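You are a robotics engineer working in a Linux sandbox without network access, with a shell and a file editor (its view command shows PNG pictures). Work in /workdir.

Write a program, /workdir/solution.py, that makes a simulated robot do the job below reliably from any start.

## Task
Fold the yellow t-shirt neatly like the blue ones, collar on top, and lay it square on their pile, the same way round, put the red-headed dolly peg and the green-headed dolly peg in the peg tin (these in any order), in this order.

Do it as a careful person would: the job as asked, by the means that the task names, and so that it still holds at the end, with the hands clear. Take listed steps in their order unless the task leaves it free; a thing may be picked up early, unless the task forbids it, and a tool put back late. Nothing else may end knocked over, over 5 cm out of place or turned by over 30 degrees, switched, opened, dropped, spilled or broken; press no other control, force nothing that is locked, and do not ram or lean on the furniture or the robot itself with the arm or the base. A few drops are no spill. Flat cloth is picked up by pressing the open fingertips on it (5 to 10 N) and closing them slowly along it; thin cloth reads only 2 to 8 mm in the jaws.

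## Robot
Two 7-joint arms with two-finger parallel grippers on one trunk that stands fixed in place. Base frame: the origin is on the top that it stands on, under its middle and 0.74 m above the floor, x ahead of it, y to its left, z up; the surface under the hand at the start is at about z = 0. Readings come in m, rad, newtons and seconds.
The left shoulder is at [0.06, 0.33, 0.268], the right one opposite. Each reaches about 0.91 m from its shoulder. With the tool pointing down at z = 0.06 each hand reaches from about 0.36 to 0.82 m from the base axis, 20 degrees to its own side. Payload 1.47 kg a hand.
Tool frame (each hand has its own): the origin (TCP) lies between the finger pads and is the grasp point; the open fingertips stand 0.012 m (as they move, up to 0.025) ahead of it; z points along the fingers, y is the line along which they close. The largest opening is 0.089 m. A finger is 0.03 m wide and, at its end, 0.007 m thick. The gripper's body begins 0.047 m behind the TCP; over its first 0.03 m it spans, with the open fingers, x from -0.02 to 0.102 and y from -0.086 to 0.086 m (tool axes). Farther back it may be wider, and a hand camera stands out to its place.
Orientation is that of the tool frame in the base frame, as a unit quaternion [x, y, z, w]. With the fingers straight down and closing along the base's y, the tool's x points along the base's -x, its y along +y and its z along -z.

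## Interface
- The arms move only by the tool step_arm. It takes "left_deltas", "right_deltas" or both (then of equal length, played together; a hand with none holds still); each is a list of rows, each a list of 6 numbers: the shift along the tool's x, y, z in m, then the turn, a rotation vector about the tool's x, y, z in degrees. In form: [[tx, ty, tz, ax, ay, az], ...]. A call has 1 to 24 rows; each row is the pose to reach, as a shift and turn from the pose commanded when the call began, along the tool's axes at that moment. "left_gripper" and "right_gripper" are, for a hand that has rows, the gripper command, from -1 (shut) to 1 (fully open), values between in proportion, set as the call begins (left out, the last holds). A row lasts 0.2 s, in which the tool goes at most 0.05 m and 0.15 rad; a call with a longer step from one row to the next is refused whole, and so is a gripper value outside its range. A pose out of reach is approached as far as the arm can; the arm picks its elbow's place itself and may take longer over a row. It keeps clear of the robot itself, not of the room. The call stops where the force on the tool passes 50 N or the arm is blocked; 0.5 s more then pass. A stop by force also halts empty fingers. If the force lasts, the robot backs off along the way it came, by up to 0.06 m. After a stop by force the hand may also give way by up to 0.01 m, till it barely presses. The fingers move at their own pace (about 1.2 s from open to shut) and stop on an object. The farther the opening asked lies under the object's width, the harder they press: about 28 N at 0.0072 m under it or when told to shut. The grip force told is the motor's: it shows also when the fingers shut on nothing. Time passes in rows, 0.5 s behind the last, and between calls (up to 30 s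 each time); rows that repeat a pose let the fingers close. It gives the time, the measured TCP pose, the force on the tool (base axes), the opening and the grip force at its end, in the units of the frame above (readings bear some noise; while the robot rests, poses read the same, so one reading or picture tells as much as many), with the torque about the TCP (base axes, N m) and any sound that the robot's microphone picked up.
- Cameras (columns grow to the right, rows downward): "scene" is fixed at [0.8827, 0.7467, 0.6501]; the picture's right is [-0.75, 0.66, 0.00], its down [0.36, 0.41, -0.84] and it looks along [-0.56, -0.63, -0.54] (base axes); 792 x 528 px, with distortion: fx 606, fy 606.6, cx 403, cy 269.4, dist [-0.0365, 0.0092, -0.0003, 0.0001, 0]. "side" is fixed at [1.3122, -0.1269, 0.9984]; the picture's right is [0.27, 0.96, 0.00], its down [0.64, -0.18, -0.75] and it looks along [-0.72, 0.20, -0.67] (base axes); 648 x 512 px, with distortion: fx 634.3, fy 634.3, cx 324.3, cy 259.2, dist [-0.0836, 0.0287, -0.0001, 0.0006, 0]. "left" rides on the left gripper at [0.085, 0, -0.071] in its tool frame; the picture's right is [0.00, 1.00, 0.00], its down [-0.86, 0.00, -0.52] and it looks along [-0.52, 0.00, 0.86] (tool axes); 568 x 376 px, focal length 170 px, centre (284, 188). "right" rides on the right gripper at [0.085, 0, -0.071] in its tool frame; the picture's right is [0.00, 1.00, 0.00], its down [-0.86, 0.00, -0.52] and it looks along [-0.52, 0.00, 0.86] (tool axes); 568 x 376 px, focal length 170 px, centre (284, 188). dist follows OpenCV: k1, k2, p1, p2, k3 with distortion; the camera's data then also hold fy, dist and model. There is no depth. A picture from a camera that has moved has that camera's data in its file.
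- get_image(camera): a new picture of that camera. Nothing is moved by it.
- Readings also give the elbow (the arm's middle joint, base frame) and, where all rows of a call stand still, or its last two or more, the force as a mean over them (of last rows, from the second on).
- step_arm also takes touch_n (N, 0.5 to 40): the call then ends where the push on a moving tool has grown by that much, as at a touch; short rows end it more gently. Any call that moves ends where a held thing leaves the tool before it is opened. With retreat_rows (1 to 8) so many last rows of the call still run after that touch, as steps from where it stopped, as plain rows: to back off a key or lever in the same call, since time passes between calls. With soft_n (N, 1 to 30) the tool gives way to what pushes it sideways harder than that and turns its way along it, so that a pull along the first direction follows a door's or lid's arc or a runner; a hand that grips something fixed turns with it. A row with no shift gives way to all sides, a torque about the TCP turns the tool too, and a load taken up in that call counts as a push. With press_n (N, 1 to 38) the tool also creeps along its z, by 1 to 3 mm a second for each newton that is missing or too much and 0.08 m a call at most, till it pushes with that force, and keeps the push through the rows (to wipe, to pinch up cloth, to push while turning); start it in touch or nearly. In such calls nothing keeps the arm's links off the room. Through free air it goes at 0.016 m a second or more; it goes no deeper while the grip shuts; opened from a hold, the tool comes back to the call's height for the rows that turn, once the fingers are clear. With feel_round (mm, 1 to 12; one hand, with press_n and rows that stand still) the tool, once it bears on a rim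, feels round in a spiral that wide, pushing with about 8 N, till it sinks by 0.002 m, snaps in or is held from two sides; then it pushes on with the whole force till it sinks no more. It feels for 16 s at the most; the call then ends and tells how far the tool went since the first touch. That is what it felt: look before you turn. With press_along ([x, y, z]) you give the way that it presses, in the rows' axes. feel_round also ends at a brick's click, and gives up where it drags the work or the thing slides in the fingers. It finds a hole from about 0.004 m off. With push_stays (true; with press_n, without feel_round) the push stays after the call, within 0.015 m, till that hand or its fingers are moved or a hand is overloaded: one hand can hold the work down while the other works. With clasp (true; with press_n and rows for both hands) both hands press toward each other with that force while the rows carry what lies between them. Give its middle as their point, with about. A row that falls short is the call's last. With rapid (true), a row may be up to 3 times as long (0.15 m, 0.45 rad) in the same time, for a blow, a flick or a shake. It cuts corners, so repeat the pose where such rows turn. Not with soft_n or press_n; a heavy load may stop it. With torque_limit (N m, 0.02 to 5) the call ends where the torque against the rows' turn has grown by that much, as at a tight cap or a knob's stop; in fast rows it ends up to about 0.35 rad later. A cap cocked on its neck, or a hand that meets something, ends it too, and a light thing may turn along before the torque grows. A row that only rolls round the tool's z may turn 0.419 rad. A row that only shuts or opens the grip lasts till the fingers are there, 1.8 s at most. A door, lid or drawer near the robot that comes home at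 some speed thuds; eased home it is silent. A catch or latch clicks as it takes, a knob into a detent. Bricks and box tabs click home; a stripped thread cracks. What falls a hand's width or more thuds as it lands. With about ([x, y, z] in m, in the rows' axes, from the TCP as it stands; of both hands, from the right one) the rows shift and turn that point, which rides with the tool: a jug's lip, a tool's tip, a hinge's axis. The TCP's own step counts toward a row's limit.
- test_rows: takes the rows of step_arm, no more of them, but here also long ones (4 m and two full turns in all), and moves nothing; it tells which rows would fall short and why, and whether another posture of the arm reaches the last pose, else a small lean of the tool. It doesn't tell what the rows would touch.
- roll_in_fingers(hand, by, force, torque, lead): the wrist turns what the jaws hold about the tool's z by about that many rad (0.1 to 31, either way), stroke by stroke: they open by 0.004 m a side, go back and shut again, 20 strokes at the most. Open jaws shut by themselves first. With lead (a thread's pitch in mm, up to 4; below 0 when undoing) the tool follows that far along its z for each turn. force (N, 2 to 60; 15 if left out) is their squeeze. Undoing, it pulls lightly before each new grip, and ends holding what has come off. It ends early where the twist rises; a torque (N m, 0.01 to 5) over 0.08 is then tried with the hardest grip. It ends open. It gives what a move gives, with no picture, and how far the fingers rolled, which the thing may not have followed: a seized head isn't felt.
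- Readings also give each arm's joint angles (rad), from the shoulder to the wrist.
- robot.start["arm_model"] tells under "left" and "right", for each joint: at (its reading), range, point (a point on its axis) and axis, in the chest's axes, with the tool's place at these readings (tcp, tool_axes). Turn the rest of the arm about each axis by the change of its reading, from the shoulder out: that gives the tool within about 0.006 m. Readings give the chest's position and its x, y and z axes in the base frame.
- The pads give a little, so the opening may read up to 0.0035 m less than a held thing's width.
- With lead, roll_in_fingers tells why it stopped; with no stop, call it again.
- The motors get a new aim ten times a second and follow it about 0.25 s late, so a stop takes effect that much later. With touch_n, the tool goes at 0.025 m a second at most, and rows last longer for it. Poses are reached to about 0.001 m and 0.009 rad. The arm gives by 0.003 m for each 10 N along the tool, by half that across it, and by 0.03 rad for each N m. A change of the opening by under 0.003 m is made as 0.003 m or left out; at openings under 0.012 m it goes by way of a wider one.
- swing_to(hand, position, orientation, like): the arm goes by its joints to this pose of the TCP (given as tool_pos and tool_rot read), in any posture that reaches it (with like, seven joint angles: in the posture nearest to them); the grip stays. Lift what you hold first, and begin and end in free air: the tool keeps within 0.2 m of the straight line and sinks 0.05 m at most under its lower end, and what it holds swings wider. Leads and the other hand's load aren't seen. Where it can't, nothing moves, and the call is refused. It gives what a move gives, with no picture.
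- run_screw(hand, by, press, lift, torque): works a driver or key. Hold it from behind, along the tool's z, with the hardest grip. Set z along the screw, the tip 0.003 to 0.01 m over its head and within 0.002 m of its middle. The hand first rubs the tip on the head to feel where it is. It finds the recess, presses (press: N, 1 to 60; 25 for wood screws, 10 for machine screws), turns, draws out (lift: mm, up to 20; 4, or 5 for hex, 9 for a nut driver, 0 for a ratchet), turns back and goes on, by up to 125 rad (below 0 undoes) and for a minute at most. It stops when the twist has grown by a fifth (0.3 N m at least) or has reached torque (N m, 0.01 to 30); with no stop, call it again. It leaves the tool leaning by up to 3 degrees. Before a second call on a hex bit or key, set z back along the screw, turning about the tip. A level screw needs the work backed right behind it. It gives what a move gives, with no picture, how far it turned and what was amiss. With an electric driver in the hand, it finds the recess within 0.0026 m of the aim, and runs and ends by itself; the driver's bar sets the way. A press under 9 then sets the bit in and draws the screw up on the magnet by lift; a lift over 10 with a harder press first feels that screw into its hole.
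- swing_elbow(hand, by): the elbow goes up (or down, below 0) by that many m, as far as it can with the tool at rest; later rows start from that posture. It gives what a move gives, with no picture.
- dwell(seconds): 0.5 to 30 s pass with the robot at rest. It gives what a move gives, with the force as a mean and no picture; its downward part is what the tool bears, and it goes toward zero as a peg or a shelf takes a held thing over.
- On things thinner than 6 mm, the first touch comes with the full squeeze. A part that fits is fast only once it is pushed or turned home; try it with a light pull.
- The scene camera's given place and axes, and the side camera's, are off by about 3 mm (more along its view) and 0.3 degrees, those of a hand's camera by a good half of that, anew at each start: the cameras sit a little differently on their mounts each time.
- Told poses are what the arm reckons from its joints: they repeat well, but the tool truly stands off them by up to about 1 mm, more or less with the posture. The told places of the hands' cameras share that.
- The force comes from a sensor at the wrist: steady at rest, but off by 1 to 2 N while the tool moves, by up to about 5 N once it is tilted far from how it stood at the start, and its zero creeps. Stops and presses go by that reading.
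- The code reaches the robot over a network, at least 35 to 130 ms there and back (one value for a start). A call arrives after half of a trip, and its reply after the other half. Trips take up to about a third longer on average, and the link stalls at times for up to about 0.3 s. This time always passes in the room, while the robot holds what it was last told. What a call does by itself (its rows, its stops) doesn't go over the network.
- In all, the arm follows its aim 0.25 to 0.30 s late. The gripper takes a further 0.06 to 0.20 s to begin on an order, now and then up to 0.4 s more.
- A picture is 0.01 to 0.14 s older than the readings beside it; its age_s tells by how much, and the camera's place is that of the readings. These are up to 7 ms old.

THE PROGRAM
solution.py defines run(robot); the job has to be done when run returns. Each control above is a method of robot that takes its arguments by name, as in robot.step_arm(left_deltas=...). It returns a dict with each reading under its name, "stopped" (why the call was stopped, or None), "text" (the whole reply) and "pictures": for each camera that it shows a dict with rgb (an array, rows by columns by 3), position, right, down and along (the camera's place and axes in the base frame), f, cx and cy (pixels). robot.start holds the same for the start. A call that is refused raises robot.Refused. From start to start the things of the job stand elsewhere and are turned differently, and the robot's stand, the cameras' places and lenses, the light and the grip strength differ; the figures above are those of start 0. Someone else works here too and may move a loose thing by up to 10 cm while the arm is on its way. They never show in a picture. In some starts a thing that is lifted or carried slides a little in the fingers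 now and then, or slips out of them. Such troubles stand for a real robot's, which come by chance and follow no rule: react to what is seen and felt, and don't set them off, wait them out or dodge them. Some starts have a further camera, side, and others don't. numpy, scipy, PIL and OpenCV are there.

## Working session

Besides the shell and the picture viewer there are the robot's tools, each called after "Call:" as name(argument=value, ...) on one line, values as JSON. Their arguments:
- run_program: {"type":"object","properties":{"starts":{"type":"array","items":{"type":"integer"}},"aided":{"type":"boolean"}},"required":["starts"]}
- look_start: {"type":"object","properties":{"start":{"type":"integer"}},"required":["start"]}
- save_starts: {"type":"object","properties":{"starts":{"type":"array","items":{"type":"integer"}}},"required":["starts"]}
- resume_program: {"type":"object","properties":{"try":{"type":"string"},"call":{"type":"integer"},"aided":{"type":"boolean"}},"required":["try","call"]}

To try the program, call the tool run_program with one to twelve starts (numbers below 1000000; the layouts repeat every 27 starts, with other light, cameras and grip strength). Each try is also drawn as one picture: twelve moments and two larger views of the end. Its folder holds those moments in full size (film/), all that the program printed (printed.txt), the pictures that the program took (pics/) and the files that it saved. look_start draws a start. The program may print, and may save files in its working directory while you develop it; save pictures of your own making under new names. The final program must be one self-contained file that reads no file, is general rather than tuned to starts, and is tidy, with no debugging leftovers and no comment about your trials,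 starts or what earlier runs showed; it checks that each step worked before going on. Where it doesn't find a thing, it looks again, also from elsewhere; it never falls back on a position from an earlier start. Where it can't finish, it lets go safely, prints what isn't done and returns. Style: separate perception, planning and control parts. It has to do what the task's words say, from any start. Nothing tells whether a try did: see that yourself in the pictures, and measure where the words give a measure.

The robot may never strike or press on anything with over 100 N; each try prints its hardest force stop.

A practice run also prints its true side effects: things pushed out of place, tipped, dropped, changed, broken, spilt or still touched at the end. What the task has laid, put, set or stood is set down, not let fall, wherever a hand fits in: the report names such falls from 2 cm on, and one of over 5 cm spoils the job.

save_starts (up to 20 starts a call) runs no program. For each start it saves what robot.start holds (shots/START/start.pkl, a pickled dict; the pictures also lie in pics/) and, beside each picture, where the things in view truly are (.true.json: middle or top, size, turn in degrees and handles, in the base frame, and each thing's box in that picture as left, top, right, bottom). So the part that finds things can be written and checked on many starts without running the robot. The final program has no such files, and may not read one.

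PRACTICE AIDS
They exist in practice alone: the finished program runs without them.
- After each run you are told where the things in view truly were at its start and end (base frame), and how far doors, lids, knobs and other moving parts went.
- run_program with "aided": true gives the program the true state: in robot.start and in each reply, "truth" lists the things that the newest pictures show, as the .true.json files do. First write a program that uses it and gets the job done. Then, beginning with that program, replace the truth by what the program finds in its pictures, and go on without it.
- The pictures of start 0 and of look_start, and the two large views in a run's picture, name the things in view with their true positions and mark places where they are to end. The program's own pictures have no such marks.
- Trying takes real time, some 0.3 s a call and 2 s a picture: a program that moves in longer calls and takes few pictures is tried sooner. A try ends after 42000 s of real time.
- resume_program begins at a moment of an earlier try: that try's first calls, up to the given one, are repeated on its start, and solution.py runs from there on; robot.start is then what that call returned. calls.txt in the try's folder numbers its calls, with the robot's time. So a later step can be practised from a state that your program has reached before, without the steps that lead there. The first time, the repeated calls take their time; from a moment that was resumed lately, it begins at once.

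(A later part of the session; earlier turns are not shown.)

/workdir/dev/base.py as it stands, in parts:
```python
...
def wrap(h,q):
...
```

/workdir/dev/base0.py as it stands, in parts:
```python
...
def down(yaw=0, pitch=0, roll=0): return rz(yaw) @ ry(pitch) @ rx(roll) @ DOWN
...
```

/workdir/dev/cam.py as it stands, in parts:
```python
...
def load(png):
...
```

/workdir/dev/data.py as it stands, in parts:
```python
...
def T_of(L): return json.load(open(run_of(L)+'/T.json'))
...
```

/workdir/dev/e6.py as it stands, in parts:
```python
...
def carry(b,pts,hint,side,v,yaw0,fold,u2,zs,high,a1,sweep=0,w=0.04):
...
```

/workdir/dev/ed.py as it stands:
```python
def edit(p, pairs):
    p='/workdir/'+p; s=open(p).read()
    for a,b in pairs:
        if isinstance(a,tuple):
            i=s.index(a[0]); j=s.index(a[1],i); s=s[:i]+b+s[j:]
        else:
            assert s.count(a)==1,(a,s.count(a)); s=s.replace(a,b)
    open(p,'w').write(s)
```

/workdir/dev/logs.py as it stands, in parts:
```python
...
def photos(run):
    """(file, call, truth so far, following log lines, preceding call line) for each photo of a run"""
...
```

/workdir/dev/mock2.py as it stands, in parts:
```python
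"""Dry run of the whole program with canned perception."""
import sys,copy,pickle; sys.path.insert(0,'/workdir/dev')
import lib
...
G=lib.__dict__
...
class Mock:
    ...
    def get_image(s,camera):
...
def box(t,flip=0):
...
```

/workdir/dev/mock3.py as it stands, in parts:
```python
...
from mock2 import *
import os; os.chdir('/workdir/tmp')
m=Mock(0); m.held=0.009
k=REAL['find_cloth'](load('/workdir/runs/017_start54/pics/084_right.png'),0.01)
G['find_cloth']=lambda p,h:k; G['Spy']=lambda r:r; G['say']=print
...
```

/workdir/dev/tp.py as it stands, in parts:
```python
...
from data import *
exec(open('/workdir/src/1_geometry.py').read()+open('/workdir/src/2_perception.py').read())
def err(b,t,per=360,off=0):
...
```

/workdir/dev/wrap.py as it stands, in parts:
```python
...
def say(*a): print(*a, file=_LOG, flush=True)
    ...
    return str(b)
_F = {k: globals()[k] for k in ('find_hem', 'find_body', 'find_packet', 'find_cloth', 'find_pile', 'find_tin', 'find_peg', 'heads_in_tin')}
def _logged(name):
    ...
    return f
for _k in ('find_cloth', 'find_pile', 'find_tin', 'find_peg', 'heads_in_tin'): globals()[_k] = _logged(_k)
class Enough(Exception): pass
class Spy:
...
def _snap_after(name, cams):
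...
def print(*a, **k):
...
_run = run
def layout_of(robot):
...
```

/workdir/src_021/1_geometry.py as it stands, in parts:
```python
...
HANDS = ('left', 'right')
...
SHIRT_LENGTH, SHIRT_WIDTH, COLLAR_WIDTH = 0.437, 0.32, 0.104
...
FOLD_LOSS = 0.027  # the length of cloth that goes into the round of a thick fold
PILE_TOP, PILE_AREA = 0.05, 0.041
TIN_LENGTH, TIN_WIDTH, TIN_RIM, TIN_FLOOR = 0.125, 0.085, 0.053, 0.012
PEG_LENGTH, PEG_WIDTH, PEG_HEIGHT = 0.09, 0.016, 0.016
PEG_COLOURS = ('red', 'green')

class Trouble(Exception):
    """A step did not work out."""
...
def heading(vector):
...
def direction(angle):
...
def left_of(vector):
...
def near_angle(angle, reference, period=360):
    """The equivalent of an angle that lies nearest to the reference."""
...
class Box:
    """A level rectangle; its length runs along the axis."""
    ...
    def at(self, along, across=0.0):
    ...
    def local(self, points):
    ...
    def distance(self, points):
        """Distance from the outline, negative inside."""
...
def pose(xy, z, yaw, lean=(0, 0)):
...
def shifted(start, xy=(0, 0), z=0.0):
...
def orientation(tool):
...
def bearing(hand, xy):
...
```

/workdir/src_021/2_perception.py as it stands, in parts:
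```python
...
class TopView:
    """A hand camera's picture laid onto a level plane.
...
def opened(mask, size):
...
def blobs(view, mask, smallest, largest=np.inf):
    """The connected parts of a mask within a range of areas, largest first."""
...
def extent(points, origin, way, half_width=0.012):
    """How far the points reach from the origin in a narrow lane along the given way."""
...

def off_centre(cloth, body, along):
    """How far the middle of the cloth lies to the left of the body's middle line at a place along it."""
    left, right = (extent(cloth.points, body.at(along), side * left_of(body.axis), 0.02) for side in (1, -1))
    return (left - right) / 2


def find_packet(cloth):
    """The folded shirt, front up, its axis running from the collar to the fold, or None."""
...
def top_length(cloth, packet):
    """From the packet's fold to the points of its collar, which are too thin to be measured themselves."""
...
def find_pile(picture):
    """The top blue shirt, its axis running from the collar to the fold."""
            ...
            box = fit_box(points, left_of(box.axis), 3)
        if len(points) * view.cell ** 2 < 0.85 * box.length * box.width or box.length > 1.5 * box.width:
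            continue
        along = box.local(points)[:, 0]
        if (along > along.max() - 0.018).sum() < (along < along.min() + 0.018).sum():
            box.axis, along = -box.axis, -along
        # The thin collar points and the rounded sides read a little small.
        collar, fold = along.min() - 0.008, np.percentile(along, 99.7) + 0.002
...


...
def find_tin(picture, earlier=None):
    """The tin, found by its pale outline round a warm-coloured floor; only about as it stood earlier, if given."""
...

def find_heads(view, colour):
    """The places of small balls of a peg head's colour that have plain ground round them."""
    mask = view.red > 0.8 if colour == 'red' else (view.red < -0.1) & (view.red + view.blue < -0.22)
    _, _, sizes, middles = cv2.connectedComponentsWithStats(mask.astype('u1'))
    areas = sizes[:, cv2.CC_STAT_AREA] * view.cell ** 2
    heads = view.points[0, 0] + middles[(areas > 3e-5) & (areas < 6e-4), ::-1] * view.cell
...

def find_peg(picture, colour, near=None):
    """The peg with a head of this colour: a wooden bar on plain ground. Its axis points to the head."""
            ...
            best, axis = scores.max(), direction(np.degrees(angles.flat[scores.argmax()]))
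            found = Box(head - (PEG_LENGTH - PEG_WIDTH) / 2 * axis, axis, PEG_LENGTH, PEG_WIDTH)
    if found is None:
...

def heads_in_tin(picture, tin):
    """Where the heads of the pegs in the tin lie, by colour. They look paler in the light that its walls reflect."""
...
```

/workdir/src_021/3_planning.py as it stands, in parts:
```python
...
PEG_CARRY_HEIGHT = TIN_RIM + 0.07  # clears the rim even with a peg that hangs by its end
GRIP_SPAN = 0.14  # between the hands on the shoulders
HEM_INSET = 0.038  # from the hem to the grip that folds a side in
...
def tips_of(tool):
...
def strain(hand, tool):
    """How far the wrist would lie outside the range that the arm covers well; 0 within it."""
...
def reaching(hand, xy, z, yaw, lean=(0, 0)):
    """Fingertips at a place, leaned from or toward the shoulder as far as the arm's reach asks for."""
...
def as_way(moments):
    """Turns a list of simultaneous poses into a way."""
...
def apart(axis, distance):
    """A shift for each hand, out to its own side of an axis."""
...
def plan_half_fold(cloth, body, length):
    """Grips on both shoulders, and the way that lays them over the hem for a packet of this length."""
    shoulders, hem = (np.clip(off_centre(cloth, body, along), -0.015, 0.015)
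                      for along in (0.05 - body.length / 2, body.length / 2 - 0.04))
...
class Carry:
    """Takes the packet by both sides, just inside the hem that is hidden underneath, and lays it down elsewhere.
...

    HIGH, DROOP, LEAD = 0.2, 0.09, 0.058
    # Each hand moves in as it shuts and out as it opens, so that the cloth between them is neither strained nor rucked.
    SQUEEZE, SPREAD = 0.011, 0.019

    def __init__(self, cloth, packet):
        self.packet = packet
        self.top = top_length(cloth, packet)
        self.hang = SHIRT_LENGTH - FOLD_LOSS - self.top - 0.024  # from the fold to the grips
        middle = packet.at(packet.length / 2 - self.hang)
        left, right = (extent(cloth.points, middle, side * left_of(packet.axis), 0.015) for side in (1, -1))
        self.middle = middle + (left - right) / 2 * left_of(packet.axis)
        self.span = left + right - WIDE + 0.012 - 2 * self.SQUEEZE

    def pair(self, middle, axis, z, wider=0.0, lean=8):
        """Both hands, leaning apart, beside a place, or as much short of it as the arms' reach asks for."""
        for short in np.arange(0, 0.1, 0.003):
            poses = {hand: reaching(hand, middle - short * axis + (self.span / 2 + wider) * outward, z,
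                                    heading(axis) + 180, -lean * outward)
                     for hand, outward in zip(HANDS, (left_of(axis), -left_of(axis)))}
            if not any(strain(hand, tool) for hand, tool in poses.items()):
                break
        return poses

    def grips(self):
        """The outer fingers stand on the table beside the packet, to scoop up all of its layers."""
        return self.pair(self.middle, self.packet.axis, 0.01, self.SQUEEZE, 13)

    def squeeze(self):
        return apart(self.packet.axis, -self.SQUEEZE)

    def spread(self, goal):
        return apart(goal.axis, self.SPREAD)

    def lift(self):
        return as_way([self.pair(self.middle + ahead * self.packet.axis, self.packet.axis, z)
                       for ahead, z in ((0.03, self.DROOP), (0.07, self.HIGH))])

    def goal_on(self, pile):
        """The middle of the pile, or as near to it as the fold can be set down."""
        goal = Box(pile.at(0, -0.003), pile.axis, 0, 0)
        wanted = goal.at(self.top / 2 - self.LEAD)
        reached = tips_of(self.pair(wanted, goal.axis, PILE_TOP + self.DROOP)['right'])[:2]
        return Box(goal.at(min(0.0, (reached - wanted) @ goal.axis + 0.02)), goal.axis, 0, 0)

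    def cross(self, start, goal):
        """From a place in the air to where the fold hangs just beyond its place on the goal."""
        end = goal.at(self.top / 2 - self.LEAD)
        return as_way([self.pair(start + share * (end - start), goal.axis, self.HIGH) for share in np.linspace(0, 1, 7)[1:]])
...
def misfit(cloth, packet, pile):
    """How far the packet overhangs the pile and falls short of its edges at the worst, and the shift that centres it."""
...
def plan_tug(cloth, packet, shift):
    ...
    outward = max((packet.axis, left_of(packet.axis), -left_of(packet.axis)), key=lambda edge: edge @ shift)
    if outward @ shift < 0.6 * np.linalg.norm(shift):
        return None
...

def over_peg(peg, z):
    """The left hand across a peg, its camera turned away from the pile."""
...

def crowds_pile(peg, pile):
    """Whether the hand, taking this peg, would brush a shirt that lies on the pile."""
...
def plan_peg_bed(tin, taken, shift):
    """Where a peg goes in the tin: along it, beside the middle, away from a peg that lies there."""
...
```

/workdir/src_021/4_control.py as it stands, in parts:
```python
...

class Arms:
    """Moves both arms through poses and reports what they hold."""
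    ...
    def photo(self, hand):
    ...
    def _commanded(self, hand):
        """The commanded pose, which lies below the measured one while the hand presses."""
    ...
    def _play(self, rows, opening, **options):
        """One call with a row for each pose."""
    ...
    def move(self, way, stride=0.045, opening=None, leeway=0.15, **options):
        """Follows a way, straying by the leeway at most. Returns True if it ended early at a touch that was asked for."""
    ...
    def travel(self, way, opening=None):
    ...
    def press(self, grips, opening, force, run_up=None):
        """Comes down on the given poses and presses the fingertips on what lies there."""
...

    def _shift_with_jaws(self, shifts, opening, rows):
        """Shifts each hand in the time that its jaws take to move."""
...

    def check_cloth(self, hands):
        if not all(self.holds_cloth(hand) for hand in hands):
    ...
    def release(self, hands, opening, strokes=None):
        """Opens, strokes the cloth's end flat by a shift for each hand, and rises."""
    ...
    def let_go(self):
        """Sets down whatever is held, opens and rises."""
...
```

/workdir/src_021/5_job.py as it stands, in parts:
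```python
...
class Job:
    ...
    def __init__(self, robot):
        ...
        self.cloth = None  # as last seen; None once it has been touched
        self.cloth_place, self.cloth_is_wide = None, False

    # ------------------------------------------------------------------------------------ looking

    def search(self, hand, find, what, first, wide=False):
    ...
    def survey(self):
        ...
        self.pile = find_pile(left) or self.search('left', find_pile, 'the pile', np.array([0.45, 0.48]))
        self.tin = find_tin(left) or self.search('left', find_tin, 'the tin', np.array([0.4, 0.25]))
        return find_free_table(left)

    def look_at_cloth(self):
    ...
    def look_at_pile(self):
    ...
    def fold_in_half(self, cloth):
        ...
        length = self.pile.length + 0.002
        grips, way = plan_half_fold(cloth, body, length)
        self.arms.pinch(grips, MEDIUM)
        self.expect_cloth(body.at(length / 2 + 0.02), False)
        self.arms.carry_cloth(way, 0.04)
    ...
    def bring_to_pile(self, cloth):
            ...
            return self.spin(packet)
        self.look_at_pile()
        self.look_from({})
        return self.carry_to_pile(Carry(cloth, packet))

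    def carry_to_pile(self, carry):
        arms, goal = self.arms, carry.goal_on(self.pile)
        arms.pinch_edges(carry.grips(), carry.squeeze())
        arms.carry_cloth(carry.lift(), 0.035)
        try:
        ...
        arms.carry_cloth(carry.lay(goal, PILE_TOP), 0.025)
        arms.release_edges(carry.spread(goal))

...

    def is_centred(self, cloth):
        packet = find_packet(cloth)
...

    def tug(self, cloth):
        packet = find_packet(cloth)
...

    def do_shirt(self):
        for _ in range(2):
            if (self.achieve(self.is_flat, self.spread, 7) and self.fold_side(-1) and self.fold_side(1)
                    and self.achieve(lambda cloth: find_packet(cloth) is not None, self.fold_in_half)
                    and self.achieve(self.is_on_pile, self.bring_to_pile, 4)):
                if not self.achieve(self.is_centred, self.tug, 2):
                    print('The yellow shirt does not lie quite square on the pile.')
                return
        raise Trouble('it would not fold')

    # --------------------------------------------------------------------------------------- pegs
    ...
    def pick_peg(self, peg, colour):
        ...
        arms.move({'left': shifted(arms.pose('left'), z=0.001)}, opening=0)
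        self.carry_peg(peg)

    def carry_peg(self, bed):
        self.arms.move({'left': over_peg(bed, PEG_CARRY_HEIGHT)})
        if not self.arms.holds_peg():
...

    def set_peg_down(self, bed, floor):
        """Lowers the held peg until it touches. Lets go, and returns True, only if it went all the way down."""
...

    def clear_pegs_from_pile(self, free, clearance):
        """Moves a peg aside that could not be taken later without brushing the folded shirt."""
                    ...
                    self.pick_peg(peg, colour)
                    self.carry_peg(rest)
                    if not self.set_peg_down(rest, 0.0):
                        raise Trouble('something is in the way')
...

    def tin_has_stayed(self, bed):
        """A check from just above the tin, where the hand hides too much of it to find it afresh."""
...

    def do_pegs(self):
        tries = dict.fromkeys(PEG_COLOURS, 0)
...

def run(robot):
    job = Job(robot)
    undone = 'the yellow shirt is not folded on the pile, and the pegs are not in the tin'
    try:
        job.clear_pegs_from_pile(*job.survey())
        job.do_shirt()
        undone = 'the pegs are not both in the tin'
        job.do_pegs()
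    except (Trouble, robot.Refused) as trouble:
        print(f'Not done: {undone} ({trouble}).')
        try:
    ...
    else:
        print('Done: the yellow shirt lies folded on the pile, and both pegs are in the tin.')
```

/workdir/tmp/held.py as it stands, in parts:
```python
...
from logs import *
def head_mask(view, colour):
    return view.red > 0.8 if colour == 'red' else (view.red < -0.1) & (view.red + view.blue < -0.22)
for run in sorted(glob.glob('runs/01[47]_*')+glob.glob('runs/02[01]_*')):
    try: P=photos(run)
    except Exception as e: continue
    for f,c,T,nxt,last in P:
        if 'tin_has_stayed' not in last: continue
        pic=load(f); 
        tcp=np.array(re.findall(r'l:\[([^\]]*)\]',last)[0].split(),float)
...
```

View /workdir/tmp/a.png

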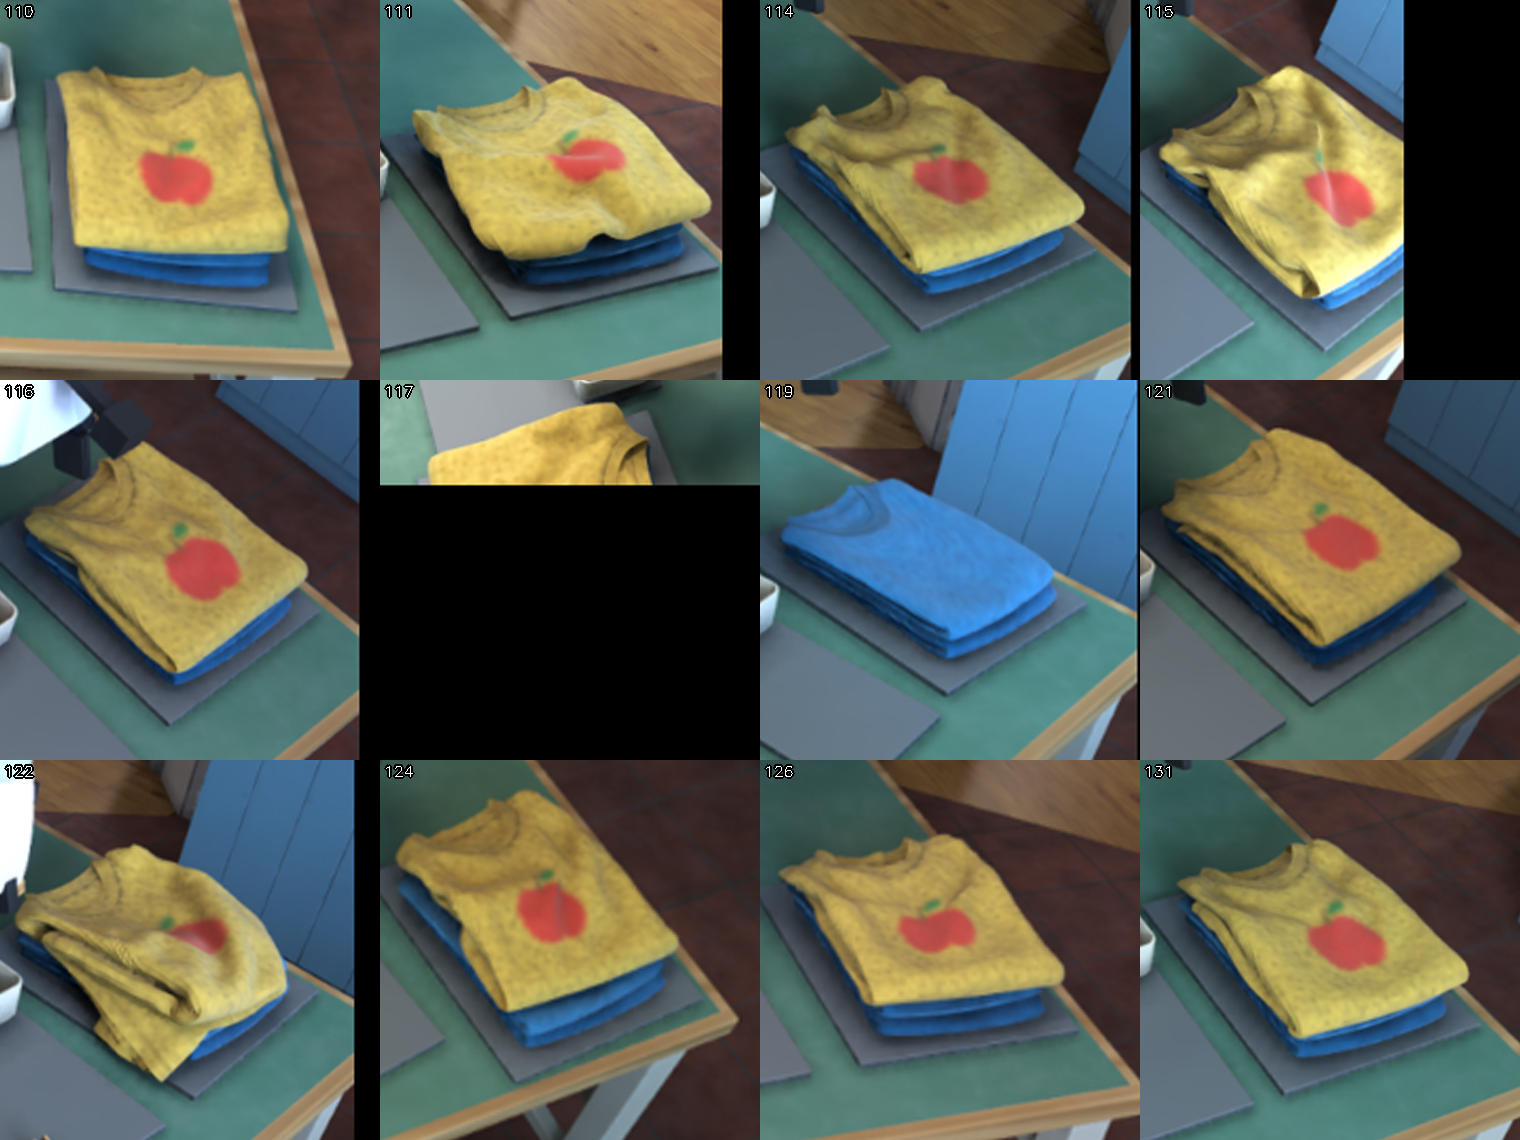

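```bash
cd /workdir && cat > tmp/e.py <<'E'
import sys; sys.path.insert(0,'/workdir/dev')
from ed import edit
edit('src/1_geometry.py',[
("PEG_COLOURS = ('red', 'green')","PEG_HEAD = 0.037  # from a peg's middle to that of its head\nPEG_COLOURS = ('red', 'green')"),
])
edit('src/2_perception.py',[
("def off_centre(cloth, body, along):\n    \"\"\"How far the middle of the cloth lies to the left of the body's middle line at a place along it.\"\"\"\n    left, right = (extent(cloth.points, body.at(along), side * left_of(body.axis), 0.02) for side in (1, -1))\n    return (left - right) / 2\n",
 "def cross_section(cloth, box, along):\n    \"\"\"At a place along a box: how far the cloth's middle lies left of the box's middle line, and how wide it is.\"\"\"\n    left, right = (extent(cloth.points, box.at(along), side * left_of(box.axis), 0.015) for side in (1, -1))\n    return (left - right) / 2, left + right\n"),
("        if len(points) * view.cell ** 2 < 0.85 * box.length * box.width or box.length > 1.5 * box.width:\n            continue\n        along = box.local(points)[:, 0]\n",
 "        along = box.local(points)[:, 0]\n        if len(points) * view.cell ** 2 < 0.85 * box.length * box.width or np.ptp(along) > 1.35 * box.width:\n            continue\n"),
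("def find_heads(view, colour):\n    \"\"\"The places of small balls of a peg head's colour that have plain ground round them.\"\"\"\n    mask = view.red > 0.8 if colour == 'red' else (view.red < -0.1) & (view.red + view.blue < -0.22)\n    _, _, sizes, middles = cv2.connectedComponentsWithStats(mask.astype('u1'))\n",
 "def head_mask(view, colour):\n    return view.red > 0.8 if colour == 'red' else (view.red < -0.1) & (view.red + view.blue < -0.22)\n\n\ndef find_heads(view, colour):\n    \"\"\"The places of small balls of a peg head's colour that have plain ground round them.\"\"\"\n    _, _, sizes, middles = cv2.connectedComponentsWithStats(head_mask(view, colour).astype('u1'))\n"),
("head - (PEG_LENGTH - PEG_WIDTH) / 2 * axis","head - PEG_HEAD * axis"),
("def heads_in_tin(",'''def find_held_head(picture, colour, tips, yaw):
    """How far along the yaw the head of the peg in the jaws is from the fingertips, or None."""
    view = TopView(picture, tips[2] + 0.004, tips[:2], radius=0.1, cell=0.001)
    lane = Box(tips[:2], direction(yaw), 2 * PEG_LENGTH, 0.024)
    heads = blobs(view, opened(head_mask(view, colour) & view.seen & (lane.distance(view.points) < 0), 3), 3e-5, 5e-4)
    return lane.local(view.points[heads[0]].mean(axis=0))[0] if heads else None


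def heads_in_tin('''),
])
edit('src/3_planning.py',[
("np.clip(off_centre(cloth, body, along), -0.015, 0.015)","np.clip(cross_section(cloth, body, along)[0], -0.015, 0.015)"),
(("    HIGH, DROOP, LEAD = 0.2","    def lift(self):"),'''    HIGH, DROOP, LEAD = 0.2, 0.09, 0.058

    def __init__(self, cloth, packet, hem_width):
        self.packet = packet
        self.top = top_length(cloth, packet)
        self.hang = SHIRT_LENGTH - FOLD_LOSS - self.top - 0.024  # from the fold to the grips
        offset, width = cross_section(cloth, packet, packet.length / 2 - self.hang)
        self.middle = packet.at(packet.length / 2 - self.hang, offset)
        # The jaws meet this far inside the edges: the narrower the hem, the deeper they have to reach for it.
        self.bite = float(np.clip((width - hem_width) / 2 + 0.026, 0.0275, 0.046))
        self.span, self.opening = width - 2 * self.bite, self.bite + 0.0175
        # Each hand moves in as it shuts and out as it opens, so that the cloth between them is neither strained nor rucked.
        self.inward = self.bite + 0.006 - self.opening / 2

    def beside(self, middle, axis, z, wider=0.0, lean=8):
        """Both hands, leaning apart, on either side of a place."""
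        return {hand: reaching(hand, middle + (self.span / 2 + wider) * outward, z, heading(axis) + 180, -lean * outward)
                for hand, outward in apart(axis, 1).items()}

    def pair(self, middle, axis, z):
        """Both hands beside a place, or as much short of it as the arms' reach asks for."""
        for short in np.arange(0, 0.1, 0.003):
            poses = self.beside(middle - short * axis, axis, z)
            if not any(strain(hand, tool) for hand, tool in poses.items()):
                break
        return poses

    def grips(self):
        """The outer fingers stand on the table beside the packet, to scoop up all of its layers."""
        return self.beside(self.middle, self.packet.axis, 0.01, self.inward, 13)

    def squeeze(self):
        return apart(self.packet.axis, -self.inward)

    def spread(self, place):
        return apart(place.axis, self.inward + 0.008)

'''),
(("    def goal_on(self, pile):","    def cross(self"),'''    def goal_on(self, pile):
        """The middle of the pile, or as near to it as the right arm can set the fold down."""
        for back in np.arange(0, 0.016, 0.001):
            goal = Box(pile.at(0, 0.002) - back * direction(bearing('right', pile.centre)), pile.axis, 0, 0)
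            poses = self.beside(goal.at(self.top / 2 - self.LEAD - 0.012), goal.axis, PILE_TOP + self.DROOP)
            if not strain('right', poses['right']):
                break
        return goal

'''),
(("def over_peg(peg, z):","def crowds_pile"),'''def over_peg(peg, z, slide=0.0):
    """The left hand across a peg, its camera turned away from the pile; the peg's middle lies the slide beyond the tips."""
    yaw = near_angle(heading(peg.axis), max(115, bearing('left', peg.centre) + 115), 180)
    return reaching('left', peg.centre - slide * direction(yaw), z, yaw)


'''),
])
edit('src/4_control.py',[
(("    def _shift_with_jaws(","    def check_cloth("),'''    def _shift_with_jaws(self, shifts, travel, opening, extra_rows=0):
        """Shifts each hand in the time that its jaws take for their travel. A hand that is rolled keeps its lower finger level."""
        shares = np.minimum(JAW_PACE / travel * np.arange(1, np.ceil(travel / JAW_PACE) + extra_rows + 1), 1)
        rises = {hand: opening / 2 * max(0.0, abs(orientation(self.pose(hand)).apply([0, 1, 0])[2]) - 0.25) for hand in shifts}
        self._play({hand: [shifted(self._commanded(hand), share * shift, share * rises[hand]) for share in shares]
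                    for hand, shift in shifts.items()}, opening)

    def pinch_edges(self, grips, opening, squeeze):
        """Pinches thick edges, each hand moving by its squeeze as it shuts."""
        self.press(grips, opening, 6)
        self._shift_with_jaws(squeeze, opening, 0, 4)
        self.check_cloth(grips)

    def release_edges(self, opening, spread):
        self._shift_with_jaws(spread, opening, opening)
        self.release(spread, opening)

'''),
("class Arms:","JAW_PACE = 0.0158  # how far the jaws open or shut in one row\n\n\nclass Arms:"),
])
edit('src/5_job.py',[
("        self.cloth_place, self.cloth_is_wide = None, False\n","        self.cloth_place, self.cloth_is_wide = None, False\n        self.hem_width = SHIRT_WIDTH / 2  # of the layer that is hidden under the packet\n        self.held_head = self.slide = 0.0  # where a held peg's head is from its middle, and its middle from the fingertips\n"),
("        self.tin = find_tin(left) or self.search('left', find_tin, 'the tin', np.array([0.4, 0.25]))\n","        self.look_at_pile()\n        self.tin = find_tin(left) or self.search('left', find_tin, 'the tin', np.array([0.4, 0.25]))\n"),
("        grips, way = plan_half_fold(cloth, body, length)\n","        grips, way = plan_half_fold(cloth, body, length)\n        _, self.hem_width = cross_section(cloth, body, body.length / 2 - 0.022)\n"),
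("Carry(cloth, packet))","Carry(cloth, packet, self.hem_width))"),
("        arms.pinch_edges(carry.grips(), carry.squeeze())\n",'''        arms.pinch_edges(carry.grips(), carry.opening, carry.squeeze())
        if min(map(arms.width, HANDS)) < 0.0061 and carry.bite < 0.04:
            print('A hand holds too few layers of the folded shirt: it is taken again, deeper.')
            self.hem_width = carry.span + 0.034
            return arms.release_edges(carry.opening, carry.spread(carry.packet))
'''),
("arms.release_edges(carry.spread(goal))","arms.release_edges(carry.opening, carry.spread(goal))"),
(("    def is_centred(self","    def tug("),'''    def is_square_on_pile(self, cloth):
        packet = find_packet(cloth)
        if packet is None:
            return False
        overhang, shortfall, _ = misfit(cloth, packet, self.pile)
        return overhang < 0.022 and shortfall < 0.026

'''),
(("    def do_shirt(self):","    # ------------------------------------------------------------------------------------"),'''    def do_shirt(self):
        """Returns whether the shirt, once it is on the pile, also lies square on it."""
        for _ in range(2):
            if (self.achieve(self.is_flat, self.spread, 7) and self.fold_side(-1) and self.fold_side(1)
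                    and self.achieve(lambda cloth: find_packet(cloth) is not None, self.fold_in_half)
                    and self.achieve(self.is_on_pile, self.bring_to_pile, 6)):
                return self.achieve(self.is_square_on_pile, self.tug, 2)
        raise Trouble('it would not fold')

'''),
("        self.carry_peg(peg)\n\n    def carry_peg(self, bed):\n        self.arms.move({'left': over_peg(bed, PEG_CARRY_HEIGHT)})",
 "        self.held_head, self.slide = PEG_HEAD * np.sign(peg.axis @ direction(arms.pose('left')[3])), 0.0\n        self.carry_peg(peg)\n\n    def carry_peg(self, bed):\n        self.arms.move({'left': over_peg(bed, PEG_CARRY_HEIGHT, self.slide)})"),
(("    def set_peg_down(self","    def clear_pegs_from_pile"),'''    def hover_peg(self, bed, colour):
        """Brings the held peg low over its bed and sees how far it has slid in the jaws. Returns the picture."""
        arms = self.arms
        self.carry_peg(bed)
        arms.move({'left': over_peg(bed, PEG_HOVER_HEIGHT, self.slide)}, touch_n=3.5)
        picture, tool = arms.photo('left'), arms.pose('left')
        head = find_held_head(picture, colour, tips_of(tool), tool[3])
        if head is not None:
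            self.slide = np.clip(0.85 * (head - self.held_head), -PEG_HEAD, PEG_HEAD)  # a little less keeps the fingers off the walls
        return picture

    def set_peg_down(self, bed, floor):
        """Lowers the held peg until it touches. Lets go, and returns True, only if it went all the way down."""
        arms = self.arms
        arms.move({'left': [over_peg(bed, z, self.slide) for z in (tips_of(arms.pose('left'))[2], floor - 0.004)]}, touch_n=3.5)
        if tips_of(arms.pose('left'))[2] > floor + 0.024:
            return False
        arms.release(['left'], arms.width('left') + 0.009)
        return True

'''),
("                    self.carry_peg(rest)\n","                    self.hover_peg(rest, colour)\n"),
(("    def tin_has_stayed(self","    def do_pegs"),'''    def tin_has_stayed(self, picture):
        """A check from just above the tin, where the hand hides too much of it to find it afresh."""
        tin = find_tin(picture, self.tin)
        return tin is not None and np.linalg.norm(tin.centre - self.tin.centre) < 0.013

    def stow_peg(self, colour, heads):
        peg = self.search('left', lambda picture: find_peg(picture, colour), f'the {colour} peg', self.peg_lookout())
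        self.pick_peg(peg, colour)
        # If the peg meets the rim with one end, the tin is found again and the peg is tried farther along it.
        for index, shift in enumerate((0, 0, 0.012, -0.012)):
            bed = plan_peg_bed(self.tin, [head for other, head in heads.items() if other != colour], shift)
            picture = self.hover_peg(bed, colour)
            if (index > 0 or self.tin_has_stayed(picture)) and self.set_peg_down(bed, TIN_FLOOR):
                return
            self.carry_peg(bed)
            heads = self.look_into_tin()
        self.carry_peg(peg)
        raise Trouble('it does not go down into the tin')

'''),
(("def run(robot):","    except (Trouble, robot.Refused) as trouble:\n        print(f'Not done"),'''def run(robot):
    job = Job(robot)
    undone = 'the yellow shirt is not folded on the pile, and the pegs are not in the tin'
    try:
        job.clear_pegs_from_pile(*job.survey())
        is_square = job.do_shirt()
        undone = 'the pegs are not both in the tin'
        job.do_pegs()
'''),
("        print('Done: the yellow shirt lies folded on the pile, and both pegs are in the tin.')","        print('Done: the yellow shirt lies folded on the pile, and both pegs are in the tin.' if is_square else\n              'Not done: the yellow shirt does not lie square on the pile. Both pegs are in the tin.')"),
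])
edit('src/3_planning.py',[("GRIP_SPAN = 0.14","PEG_HOVER_HEIGHT = TIN_RIM + 0.022\nGRIP_SPAN = 0.14"),
("    if outward @ shift < 0.6 * np.linalg.norm(shift):","    if outward @ shift < max(0.01, 0.6 * np.linalg.norm(shift)):")])
E
python3 tmp/e.py; cat dev/mock2.py; cat dev/build.py; cat dev/a_pegs.py
```

```text
"""Dry run of the whole program with canned perception."""
import sys,copy,pickle; sys.path.insert(0,'/workdir/dev')
import lib
from lib import *
from mock import skeleton, Refused, SH, Rot
G=lib.__dict__
REAL={k:G[k] for k in ('find_cloth','find_room','find_free_table','find_pile','find_tin','find_peg','heads_in_tin')}
def canned(f,h=0.005): return REAL['find_cloth'](load('/workdir/runs/'+f),h)
CAN={'S1':canned('006_start26/pics/014_right.png'),'S1b':canned('006_start1/pics/014_right.png'),'flat':canned('006_start26/pics/030_right.png'),'one':canned('007_start26/pics/048_right.png'),'strip':canned('010_start26/pics/070_right.png'),'packet':canned('010_start26/pics/085_right.png')}
def moved(c,frm,to,turn=0,stretch=None):
    R=np.array([direction(turn),direction(turn+90)]); f=lambda p:(p-frm)@R+to
    return Cloth(f(c.points),c.area,None if c.print_at is None else f(c.print_at))
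class Mock:
    Refused=Refused
    def __init__(s,L,quiet=False):
        s.L=L; s.T=T_of(L); s.start=pickle.load(open(f'/workdir/shots/{L}/start.pkl','rb')); s.st=dict(s.start); s.calls=s.shots=0; s.held=0.004; s.span=None; s.trace=[]; s.quiet=quiet
    def where(s):
        import inspect
        return '/'.join([f.function for f in inspect.stack()[2:] if f.function in ('survey','clear_pegs_from_pile','drag_heap','far_tip','stretch_by_sleeves','smooth_hem','lay_by_hem','fold','fold_in_half','carry_to_pile','spin','tug','pick_peg','set_peg_down','stow_peg','look_from','pinch','release','carry_cloth','let_go')][::-1])
    def swing_to(s,hand,position,orientation,like):
        st=dict(s.st); st[hand+'_tool_pos']=position; st[hand+'_tool_rot']=orientation; st[hand+'_joint angles']=like; st['t']+=2; st['stopped']=None; s.st=st; s.calls+=1; return st
    def step_arm(s,**a):
        import json; json.dumps(a)
        s.calls+=1; st=dict(s.st); st['pictures']={}; st['stopped']=None; st['text']=''
        H=[h for h in SH if h+'_deltas' in a]; n=len(a[H[0]+'_deltas']); assert 1<=n<=24 and all(len(a[h+'_deltas'])==n for h in H)
        k=3 if a.get('rapid') else 1
        base={h:(np.array(st[h+'_tool_pos']),Rot.from_quat(st[h+'_tool_rot']).as_matrix()) for h in SH}; cur=dict(base); worst=(9,0); bad={}; dt=0; low=9
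        for i in range(n):
            step=0
            for h in H:
                r=np.array(a[h+'_deltas'][i]); p=base[h][0]+base[h][1]@r[:3]; R=base[h][1]@Rot.from_rotvec(r[3:],degrees=True).as_matrix()
                step=max(step,np.linalg.norm(p-cur[h][0]))
                if np.linalg.norm(p-cur[h][0])>0.05*k+1e-6 or Rot.from_matrix(cur[h][1].T@R).magnitude()>0.15*k+1e-6: raise Refused(f'row {i} too long {np.linalg.norm(p-cur[h][0])} {Rot.from_matrix(cur[h][1].T@R).magnitude()}')
                bear=lambda p:np.arctan2(p[1]-SH[h][1],p[0]-SH[h][0])
                dq=Rot.from_matrix(R@cur[h][1].T).as_rotvec(); zz=-R[:,2]
                dy=(dq@zz+dq[2])/(1+zz[2])-(bear(p)-bear(cur[h][0]))
                J=list(st[h+'_joint angles']); J[6]+=dy*(1 if h=='left' else -1); st[h+'_joint angles']=J
                if abs(J[6])>2.95: bad[h+' j7']=round(J[6],2)
                cur[h]=(p,R); D=skeleton(h,p,R)[1]
                if D>0.645: bad[f'{h} far']=max(round(D,3),bad.get(f'{h} far',0))
                if D<0.14: bad[f'{h} near']=min(round(D,3),bad.get(f'{h} near',9))
            dt+=max(0.2,step/0.025) if 'touch_n' in a else 0.2
            A,B=skeleton('left',*cur['left'])[0],skeleton('right',*cur['right'])[0]
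            c=min(np.linalg.norm(p-q)-r-t for p,r in A for q,t in B); worst=min(worst,(c,i))
            if 'touch_n' in a and len(H)==2 and s.span and cur['left'][0][1]-cur['right'][0][1]>s.span: st['stopped']='touch'; break
        w=s.where()
        if worst[0]<0.008 or bad: print(f'  L{s.L} c{s.calls} {w}: clearance {worst[0]:.3f} row {worst[1]}/{n}',bad,{h[0]:cur[h][0].round(2).tolist() for h in SH})
        for h in H:
            st[h+'_tool_pos']=list(cur[h][0]); st[h+'_tool_rot']=list(Rot.from_matrix(cur[h][1]).as_quat())
            if 'press_n' in a: st[h+'_contact_force']=[0,0,a['press_n']]
            elif np.abs(a[h+'_deltas']).max()>0: st[h+'_contact_force']=[0,0,0]
            if h+'_gripper' in a:
                assert -1<=a[h+'_gripper']<=1; st[h+'_width']=max(s.held,(a[h+'_gripper']+1)/2*0.089)
        st['t']+=dt+0.6+0.8*('press_n' in a); s.st=st; s.trace.append((w,n,round(dt,1),{h:cur[h][0].round(3).tolist() for h in H})); return st
    def get_image(s,camera):
        s.shots+=1; return {'pictures':{camera:camera}}
def box(t,flip=0):
    return Box(np.array(t['centre'][:2]),direction(t['yaw']+flip),*t['size'][:2])
def dry(L,curl=False,off=(0.02,0.005),verbose=False):
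    m=Mock(L); T=m.T; W={'cloth':REAL['find_cloth'](pic(L,'007_right'),0.01),'in':{}}
    pile=REAL['find_pile'](pic(L,'008_left')); pegs={c:box(T[c+'-headed dolly peg']) for c in PEG_COLOURS}
    G['find_cloth']=lambda p,h:W['cloth']; G['find_room']=lambda p:REAL['find_room'](pic(L,'004_right')); G['find_free_table']=lambda p:REAL['find_free_table'](pic(L,'005_left'))
    G['find_pile']=lambda p:pile; G['find_tin']=lambda p,near=None:box(T['peg tin']); G['find_peg']=lambda p,c,near=None:pegs[c]; G['heads_in_tin']=lambda p,t:dict(W['in'])
    class J(Job):
        def drag_heap(s,grip,run_up):
            super().drag_heap(grip,run_up); W['cloth']=moved(W['cloth'],grip[:2],grip[:2]+0.7*(s.arms.pose('left')[:2]-grip[:2])); print('  drag')
        def stretch_by_sleeves(s,c):
            m.span=0.40; super().stretch_by_sleeves(c); k=CAN['S1']; y=plan_stretch_lane(s.hem_place,s.obstacles); print('  hem',s.hem_place.round(3),'lane %.3f'%y); W['cloth']=moved(k,find_hem(k).centre,np.array([0.51,y+0.02]))
        def lay_by_hem(s,hem):
            m.span=hem.width-0.02; super().lay_by_hem(hem); b=find_body(CAN['flat']); W['cloth']=moved(CAN['flat'],b.at(b.length/2),s.hem_place); W['next']=['one','strip']
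        def fold_side(s,side):
            rel=s.arms.release
            def release(*a):
                rel(*a); k=CAN[W['next'].pop(0)]; b=find_body(k); W['cloth']=moved(k,b.at(b.length/2),s.hem_place)
            s.arms.release=release; r=super().fold_side(side); del s.arms.release; return r
        def put(s,centre,axis):
            k=CAN['packet']; b=find_packet(k); loc=b.local(k.points); n=Box(centre,axis,0,0)
            f=lambda l:centre+np.outer(l[:,0]*1.07,axis)+np.outer(l[:,1]*0.97,left_of(axis))
            W['cloth']=Cloth(f(loc),k.area*1.04,f(b.local(k.print_at)[None])[0])
        def fold_in_half(s,c):
            super().fold_in_half(c); s.put(s.hem_place+[0.04-0.115,0],-AHEAD)
        def spin(s,p):
            super().spin(p); s.put(s.cloth_place,pile.axis)
        def bring_to_pile(s,c):
            was=find_packet(c).axis[0]>0; super().bring_to_pile(c)
            if was: s.put(pile.centre+off,pile.axis)
        def tug(s,c):
            super().tug(c); s.put(pile.centre,pile.axis)
        def pick_peg(s,p,c):
            m.held=0.016; W['c']=c; super().pick_peg(p,c)
        def set_peg_down(s,bed,floor):
            super().set_peg_down(bed,floor); m.held=0.004
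            if floor: W['in'][W['c']]=bed.at(0.037)
            else: pegs[W['c']]=bed; print('  moved aside',W['c'],bed.centre.round(3))
            return True
    old=G['Job']; G['Job']=J
    try: G['run'](m)
    finally: G['Job']=old
    print('L',L,'t',round(m.st['t'],1),'calls',m.calls,'shots',m.shots)
    if verbose:
        for t in m.trace: print(t)
    return m
if __name__=='__main__':
    for L in map(int,sys.argv[2:]) if sys.argv[2:] else range(27): dry(L,curl=L%3==0,verbose='v' in sys.argv[1])
"""build.py [addon.py]: solution.py = src (+ wrap + addon)"""
import sys,glob,json; sys.path.insert(0,'/workdir/dev')
s=''.join(open(f).read() for f in sorted(glob.glob('/workdir/src/[1-5]_*.py')))
if sys.argv[1:]:
    from data import T_of
    s+=open('/workdir/dev/wrap.py').read()+'TINS = '+json.dumps([T_of(L)['yellow t-shirt']['centre'][:2] for L in range(27)])+'\n'+open(sys.argv[1]).read()
compile(s,'s','exec'); open('/workdir/solution.py','w').write(s)
Job.do_shirt = lambda self: None
def run(robot):
    say('layout', layout_of(robot))
    _run(Spy(robot))
```

```bash
cd /workdir && cat > tmp/e.py <<'E'
import sys; sys.path.insert(0,'/workdir/dev')
from ed import edit
edit('src/3_planning.py',[
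("    HIGH, DROOP, LEAD = 0.2, 0.09, 0.058\n\n    def __init__(self, cloth, packet, hem_width):","    HIGH, DROOP, LEAD = 0.2, 0.09, 0.058\n    SHALLOW_BITE, DEEP_BITE = 0.0275, 0.046\n\n    def __init__(self, cloth, packet, hem_width, least_bite):"),
("float(np.clip((width - hem_width) / 2 + 0.026, 0.0275, 0.046))","min(max((width - hem_width) / 2 + 0.026, least_bite), self.DEEP_BITE)"),
])
edit('src/5_job.py',[
("Carry(cloth, packet, self.hem_width))","Carry(cloth, packet, self.hem_width, self.least_bite))"),
("            self.hem_width = carry.span + 0.034\n","            self.least_bite = carry.bite + 0.009\n"),
("carry.bite < 0.04:","carry.bite < Carry.DEEP_BITE - 0.006:"),
("        self.held_head = self.slide","        self.least_bite = Carry.SHALLOW_BITE\n        self.held_head = self.slide"),
])
edit('dev/mock2.py',[("G['find_pile']=lambda p:pile;","G['find_held_head']=lambda *a:None; G['find_pile']=lambda p:pile;"),
("        def bring_to_pile(s,c):\n            was=find_packet(c).axis[0]>0; super().bring_to_pile(c)\n","        def carry_to_pile(s,c):\n            m.held=0.007; g=c.goal_on(pile); print('  bite %.3f goal'%c.bite,pile.local(g.centre).round(3)); super().carry_to_pile(c); m.held=0.004\n        def bring_to_pile(s,c):\n            s.least_bite=BITE; was=find_packet(c).axis[0]>0; super().bring_to_pile(c)\n"),
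("def box(t,flip=0):","import os\nBITE=float(os.environ.get('BITE',0.0275))\ndef box(t,flip=0):"),
])
edit('dev/wrap.py',[("'find_peg', 'heads_in_tin')}","'find_peg', 'heads_in_tin', 'find_held_head')}"),("'find_peg', 'heads_in_tin'): globals","'find_peg', 'heads_in_tin', 'find_held_head'): globals")])
E
python3 tmp/e.py; python3 dev/mock2.py q 2>&1 | grep -v "^Done\|  hem \[" | tr '\n' ';' | sed 's/L \([0-9]*\) t/\nL\1 t/g' | cut -c1-420; echo; BITE=0.042 python3 dev/mock2.py q 0 10 11 16 7 21 2>&1 | grep -v "^Done\|  hem \[" | cut -c1-260
```

```text
  bite 0.028 goal [-0.003 -0.002];
L0 t 155.5 calls 79 shots 24;  bite 0.028 goal [0.    0.002];
L1 t 155.1 calls 79 shots 24;  bite 0.028 goal [0.    0.002];
L2 t 153.1 calls 79 shots 24;  moved aside red [0.348 0.25 ];  drag;  bite 0.028 goal [-0.     0.002];
L3 t 186.3 calls 96 shots 27;  bite 0.028 goal [-0.     0.002];
L4 t 156.3 calls 79 shots 24;  bite 0.028 goal [-0.     0.002];
L5 t 155.1 calls 79 shots 24;  bite 0.028 goal [0.    0.002];
L6 t 156.7 calls 79 shots 24;  drag;  bite 0.028 goal [0.    0.002];
L7 t 165.5 calls 86 shots 25;  bite 0.028 goal [0.    0.002];
L8 t 156.5 calls 79 shots 24;  bite 0.028 goal [-0.     0.002];
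L9 t 153.9 calls 79 shots 24;  bite 0.028 goal [-0.     0.002];
L10 t 153.5 calls 79 shots 24;  drag;  bite 0.028 goal [-0.     0.002];
L11 t 165.7 calls 86 shots 25;  bite 0.028 goal [-0.     0.002];
L12 t 153.3 calls 79 shots 24;  bite 0.028 goal [0.    0.002];
L13 t 153.5 calls 79 shots 24;  bite 0.028 goal [0.    0.002];
L14 t 154.7 calls 79 shots 24;  bite 0.028 goal [0.    0.002];
L15 t 153.1 calls 79 shots 24;  bite 0.028 goal [-0.002 -0.002];
L16 t 155.1 calls 79 shots 24;  bite 0.028 goal [-0.     0.002];
L17 t 155.4 calls 79 shots 24;  drag;  bite 0.028 goal [0.    0.002];
L18 t 166.3 calls 86 shots 25;  bite 0.028 goal [-0.     0.002];
L19 t 156.1 calls 79 shots 24;  bite 0.028 goal [-0.     0.002];
L20 t 156.3 calls 79 shots 24;  bite 0.028 goal [0.    0.002];
L21 t 156.5 calls 79 shots 24;  bite 0.028 goal [-0.     0.002];
L22 t 154.3 calls 79 shots 24;  moved aside red [0.348 0.242];  bite 0.028 goal [0.    0.002];
L23 t 174.5 calls 89 shots 26;  drag;  bite 0.028 goal [0.    0.002];
L24 t 168.3 calls 86 shots 25;  bite 0.028 goal [-0.     0.002];
L25 t 155.3 calls 79 shots 24;  bite 0.028 goal [-0.     0.002];
L26 t 155.1 calls 79 shots 24;

  bite 0.042 goal [-0.008 -0.011]
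  L0 c52 carry_to_pile/carry_to_pile/carry_cloth: clearance -0.003 row 2/7 {} {'l': [0.42, 0.08, 0.22], 'r': [0.43, -0.03, 0.22]}
  L0 c53 carry_to_pile/carry_to_pile/carry_cloth: clearance -0.003 row 1/20 {} {'l': [0.55, 0.55, 0.22], 'r': [0.54, 0.43, 0.21]}
L 0 t 155.9 calls 79 shots 24
  bite 0.042 goal [-0.     0.002]
  L10 c52 carry_to_pile/carry_to_pile/carry_cloth: clearance -0.003 row 2/7 {} {'l': [0.43, 0.07, 0.22], 'r': [0.42, -0.04, 0.22]}
  L10 c53 carry_to_pile/carry_to_pile/carry_cloth: clearance -0.003 row 1/19 {} {'l': [0.48, 0.57, 0.22], 'r': [0.47, 0.45, 0.22]}
L 10 t 154.1 calls 79 shots 24
  drag
  bite 0.042 goal [-0.     0.002]
  L11 c59 carry_to_pile/carry_to_pile/carry_cloth: clearance -0.003 row 2/7 {} {'l': [0.43, 0.1, 0.22], 'r': [0.42, -0.01, 0.22]}
  L11 c60 carry_to_pile/carry_to_pile/carry_cloth: clearance -0.003 row 1/19 {} {'l': [0.41, 0.62, 0.22], 'r': [0.4, 0.49, 0.21]}
L 11 t 166.1 calls 86 shots 25
  bite 0.042 goal [-0.007 -0.011]
  L16 c52 carry_to_pile/carry_to_pile/carry_cloth: clearance -0.003 row 2/7 {} {'l': [0.42, 0.1, 0.22], 'r': [0.43, -0.01, 0.22]}
  L16 c53 carry_to_pile/carry_to_pile/carry_cloth: clearance -0.003 row 1/20 {} {'l': [0.45, 0.6, 0.22], 'r': [0.45, 0.48, 0.21]}
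L 16 t 155.5 calls 79 shots 24
  drag
  bite 0.042 goal [0.    0.002]
  L7 c59 carry_to_pile/carry_to_pile/carry_cloth: clearance -0.003 row 2/7 {} {'l': [0.42, -0.01, 0.22], 'r': [0.43, -0.12, 0.22]}
  L7 c60 carry_to_pile/carry_to_pile/carry_cloth: clearance -0.003 row 1/18 {} {'l': [0.6, 0.47, 0.22], 'r': [0.6, 0.35, 0.22]}
L 7 t 165.9 calls 86 shots 25
  bite 0.042 goal [0.    0.002]
  L21 c52 carry_to_pile/carry_to_pile/carry_cloth: clearance -0.003 row 2/7 {} {'l': [0.42, -0.03, 0.22], 'r': [0.43, -0.14, 0.22]}
  L21 c53 carry_to_pile/carry_to_pile/carry_cloth: clearance -0.003 row 1/18 {} {'l': [0.56, 0.47, 0.22], 'r': [0.56, 0.35, 0.22]}
L 21 t 156.9 calls 79 shots 24
```

```bash
cd /workdir && cat > tmp/e.py <<'E'
import sys; sys.path.insert(0,'/workdir/dev')
from ed import edit
edit('src/3_planning.py',[
("    def beside(self, middle, axis, z, wider=0.0, lean=8):\n        \"\"\"Both hands, leaning apart, on either side of a place.\"\"\"\n",
 "    def beside(self, middle, axis, z, wider=0.0, lean=8):\n        \"\"\"Both hands on either side of a place, leaning apart so as to keep clear of each other.\"\"\"\n        lean = max(lean, 8 + 280 * (0.12 - self.span))\n"),
])
E
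python3 tmp/e.py; BITE=0.046 python3 dev/mock2.py q 0 10 21 2>&1 | grep -v "^Done\|  hem \[" | cut -c1-260
cat > dev/a_smooth.py <<'E'
_snap_after('carry_cloth', ('scene',))
_do_shirt, _spread, _half, _carry = Job.do_shirt, Job.spread, Job.fold_side, Job.carry_to_pile
def carry_to_pile(self, carry):
    self.carry = carry; say('     CARRY bite %.3f span %.3f hem %.3f' % (carry.bite, carry.span, self.hem_width)); return _carry(self, carry)
def smooth(self):
    arms, c = self.arms, self.carry
    self.robot.get_image(camera='scene')
    goal = c.goal_on(self.pile); mid = goal.at(c.top / 2 - c.hang)
    w = 0.055 - c.span / 2
    up, down, out = (c.beside(mid, goal.axis, PILE_TOP + z, w + x, 13) for z, x in ((0.1, 0), (0.018, 0), (0.012, 0.06)))
    arms.travel({h: shifted(up[h], z=0.08) for h in HANDS}, 0.004)
    arms.move(as_way([up, down]), 0.04)
    arms.move(out, 0.012)
    arms.move({h: shifted(out[h], z=0.1) for h in HANDS})
    self.cloth = None; self.look_at_cloth(); self.robot.get_image(camera='scene')
def do_shirt(self):
    self.robot.cap = self.robot.t + 210; r = False
    try:
        r = _do_shirt(self); say('     SMOOTH', r); self.robot.cap += 30; smooth(self)
    except (Enough, Trouble, self.robot.Refused) as e:
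        self.robot.cap = 1e9; print('shirt given up', repr(e)); self.arms.let_go()
    self.robot.cap = self.robot.t + 130
    return r
def spread(self, cloth):
    if getattr(self, 'folded', False): raise Enough('second pass')
    return _spread(self, cloth)
def fold_side(self, side):
    self.folded = True; return _half(self, side)
Job.do_shirt, Job.spread, Job.fold_side, Job.carry_to_pile = do_shirt, spread, fold_side, carry_to_pile
def run(robot):
    say('layout', layout_of(robot))
    try: _run(Spy(robot))
    except Enough: print('time cap')
E
cat > tmp/t.py <<'E'
import sys; sys.path.insert(0,'/workdir/dev')
from logs import *
# pile finder on every survey / overhead picture, held head on every hover picture
bad=0;n=0
for run in sorted(glob.glob('runs/01[57]_*')+glob.glob('runs/02[01]_*')):
    t=T_of(int(run.split('start')[1])%27)['folded blue t-shirt']
    for f,c,T,nxt,last in photos(run):
        if c<=4 and f.endswith('left.png') or 'find_pile' in nxt and f.endswith('left.png'):
            p=find_pile(load(f)); n+=1
            if p is None or abs(p.length-0.229)>0.008: print(run,c,None if p is None else round(p.length,3))
print(n)
E
python3 tmp/t.py; python3 dev/build.py dev/a_smooth.py
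```

```text
  bite 0.046 goal [-0.008 -0.011]
L 0 t 156.1 calls 79 shots 24
  bite 0.046 goal [-0.     0.002]
L 10 t 154.3 calls 79 shots 24
  bite 0.046 goal [0.    0.002]
L 21 t 157.1 calls 79 shots 24
runs/015_start24 3 None
runs/015_start24 6 0.245
runs/017_start72 3 0.239
runs/020_start92 3 0.237
runs/021_start119 3 None
97
```

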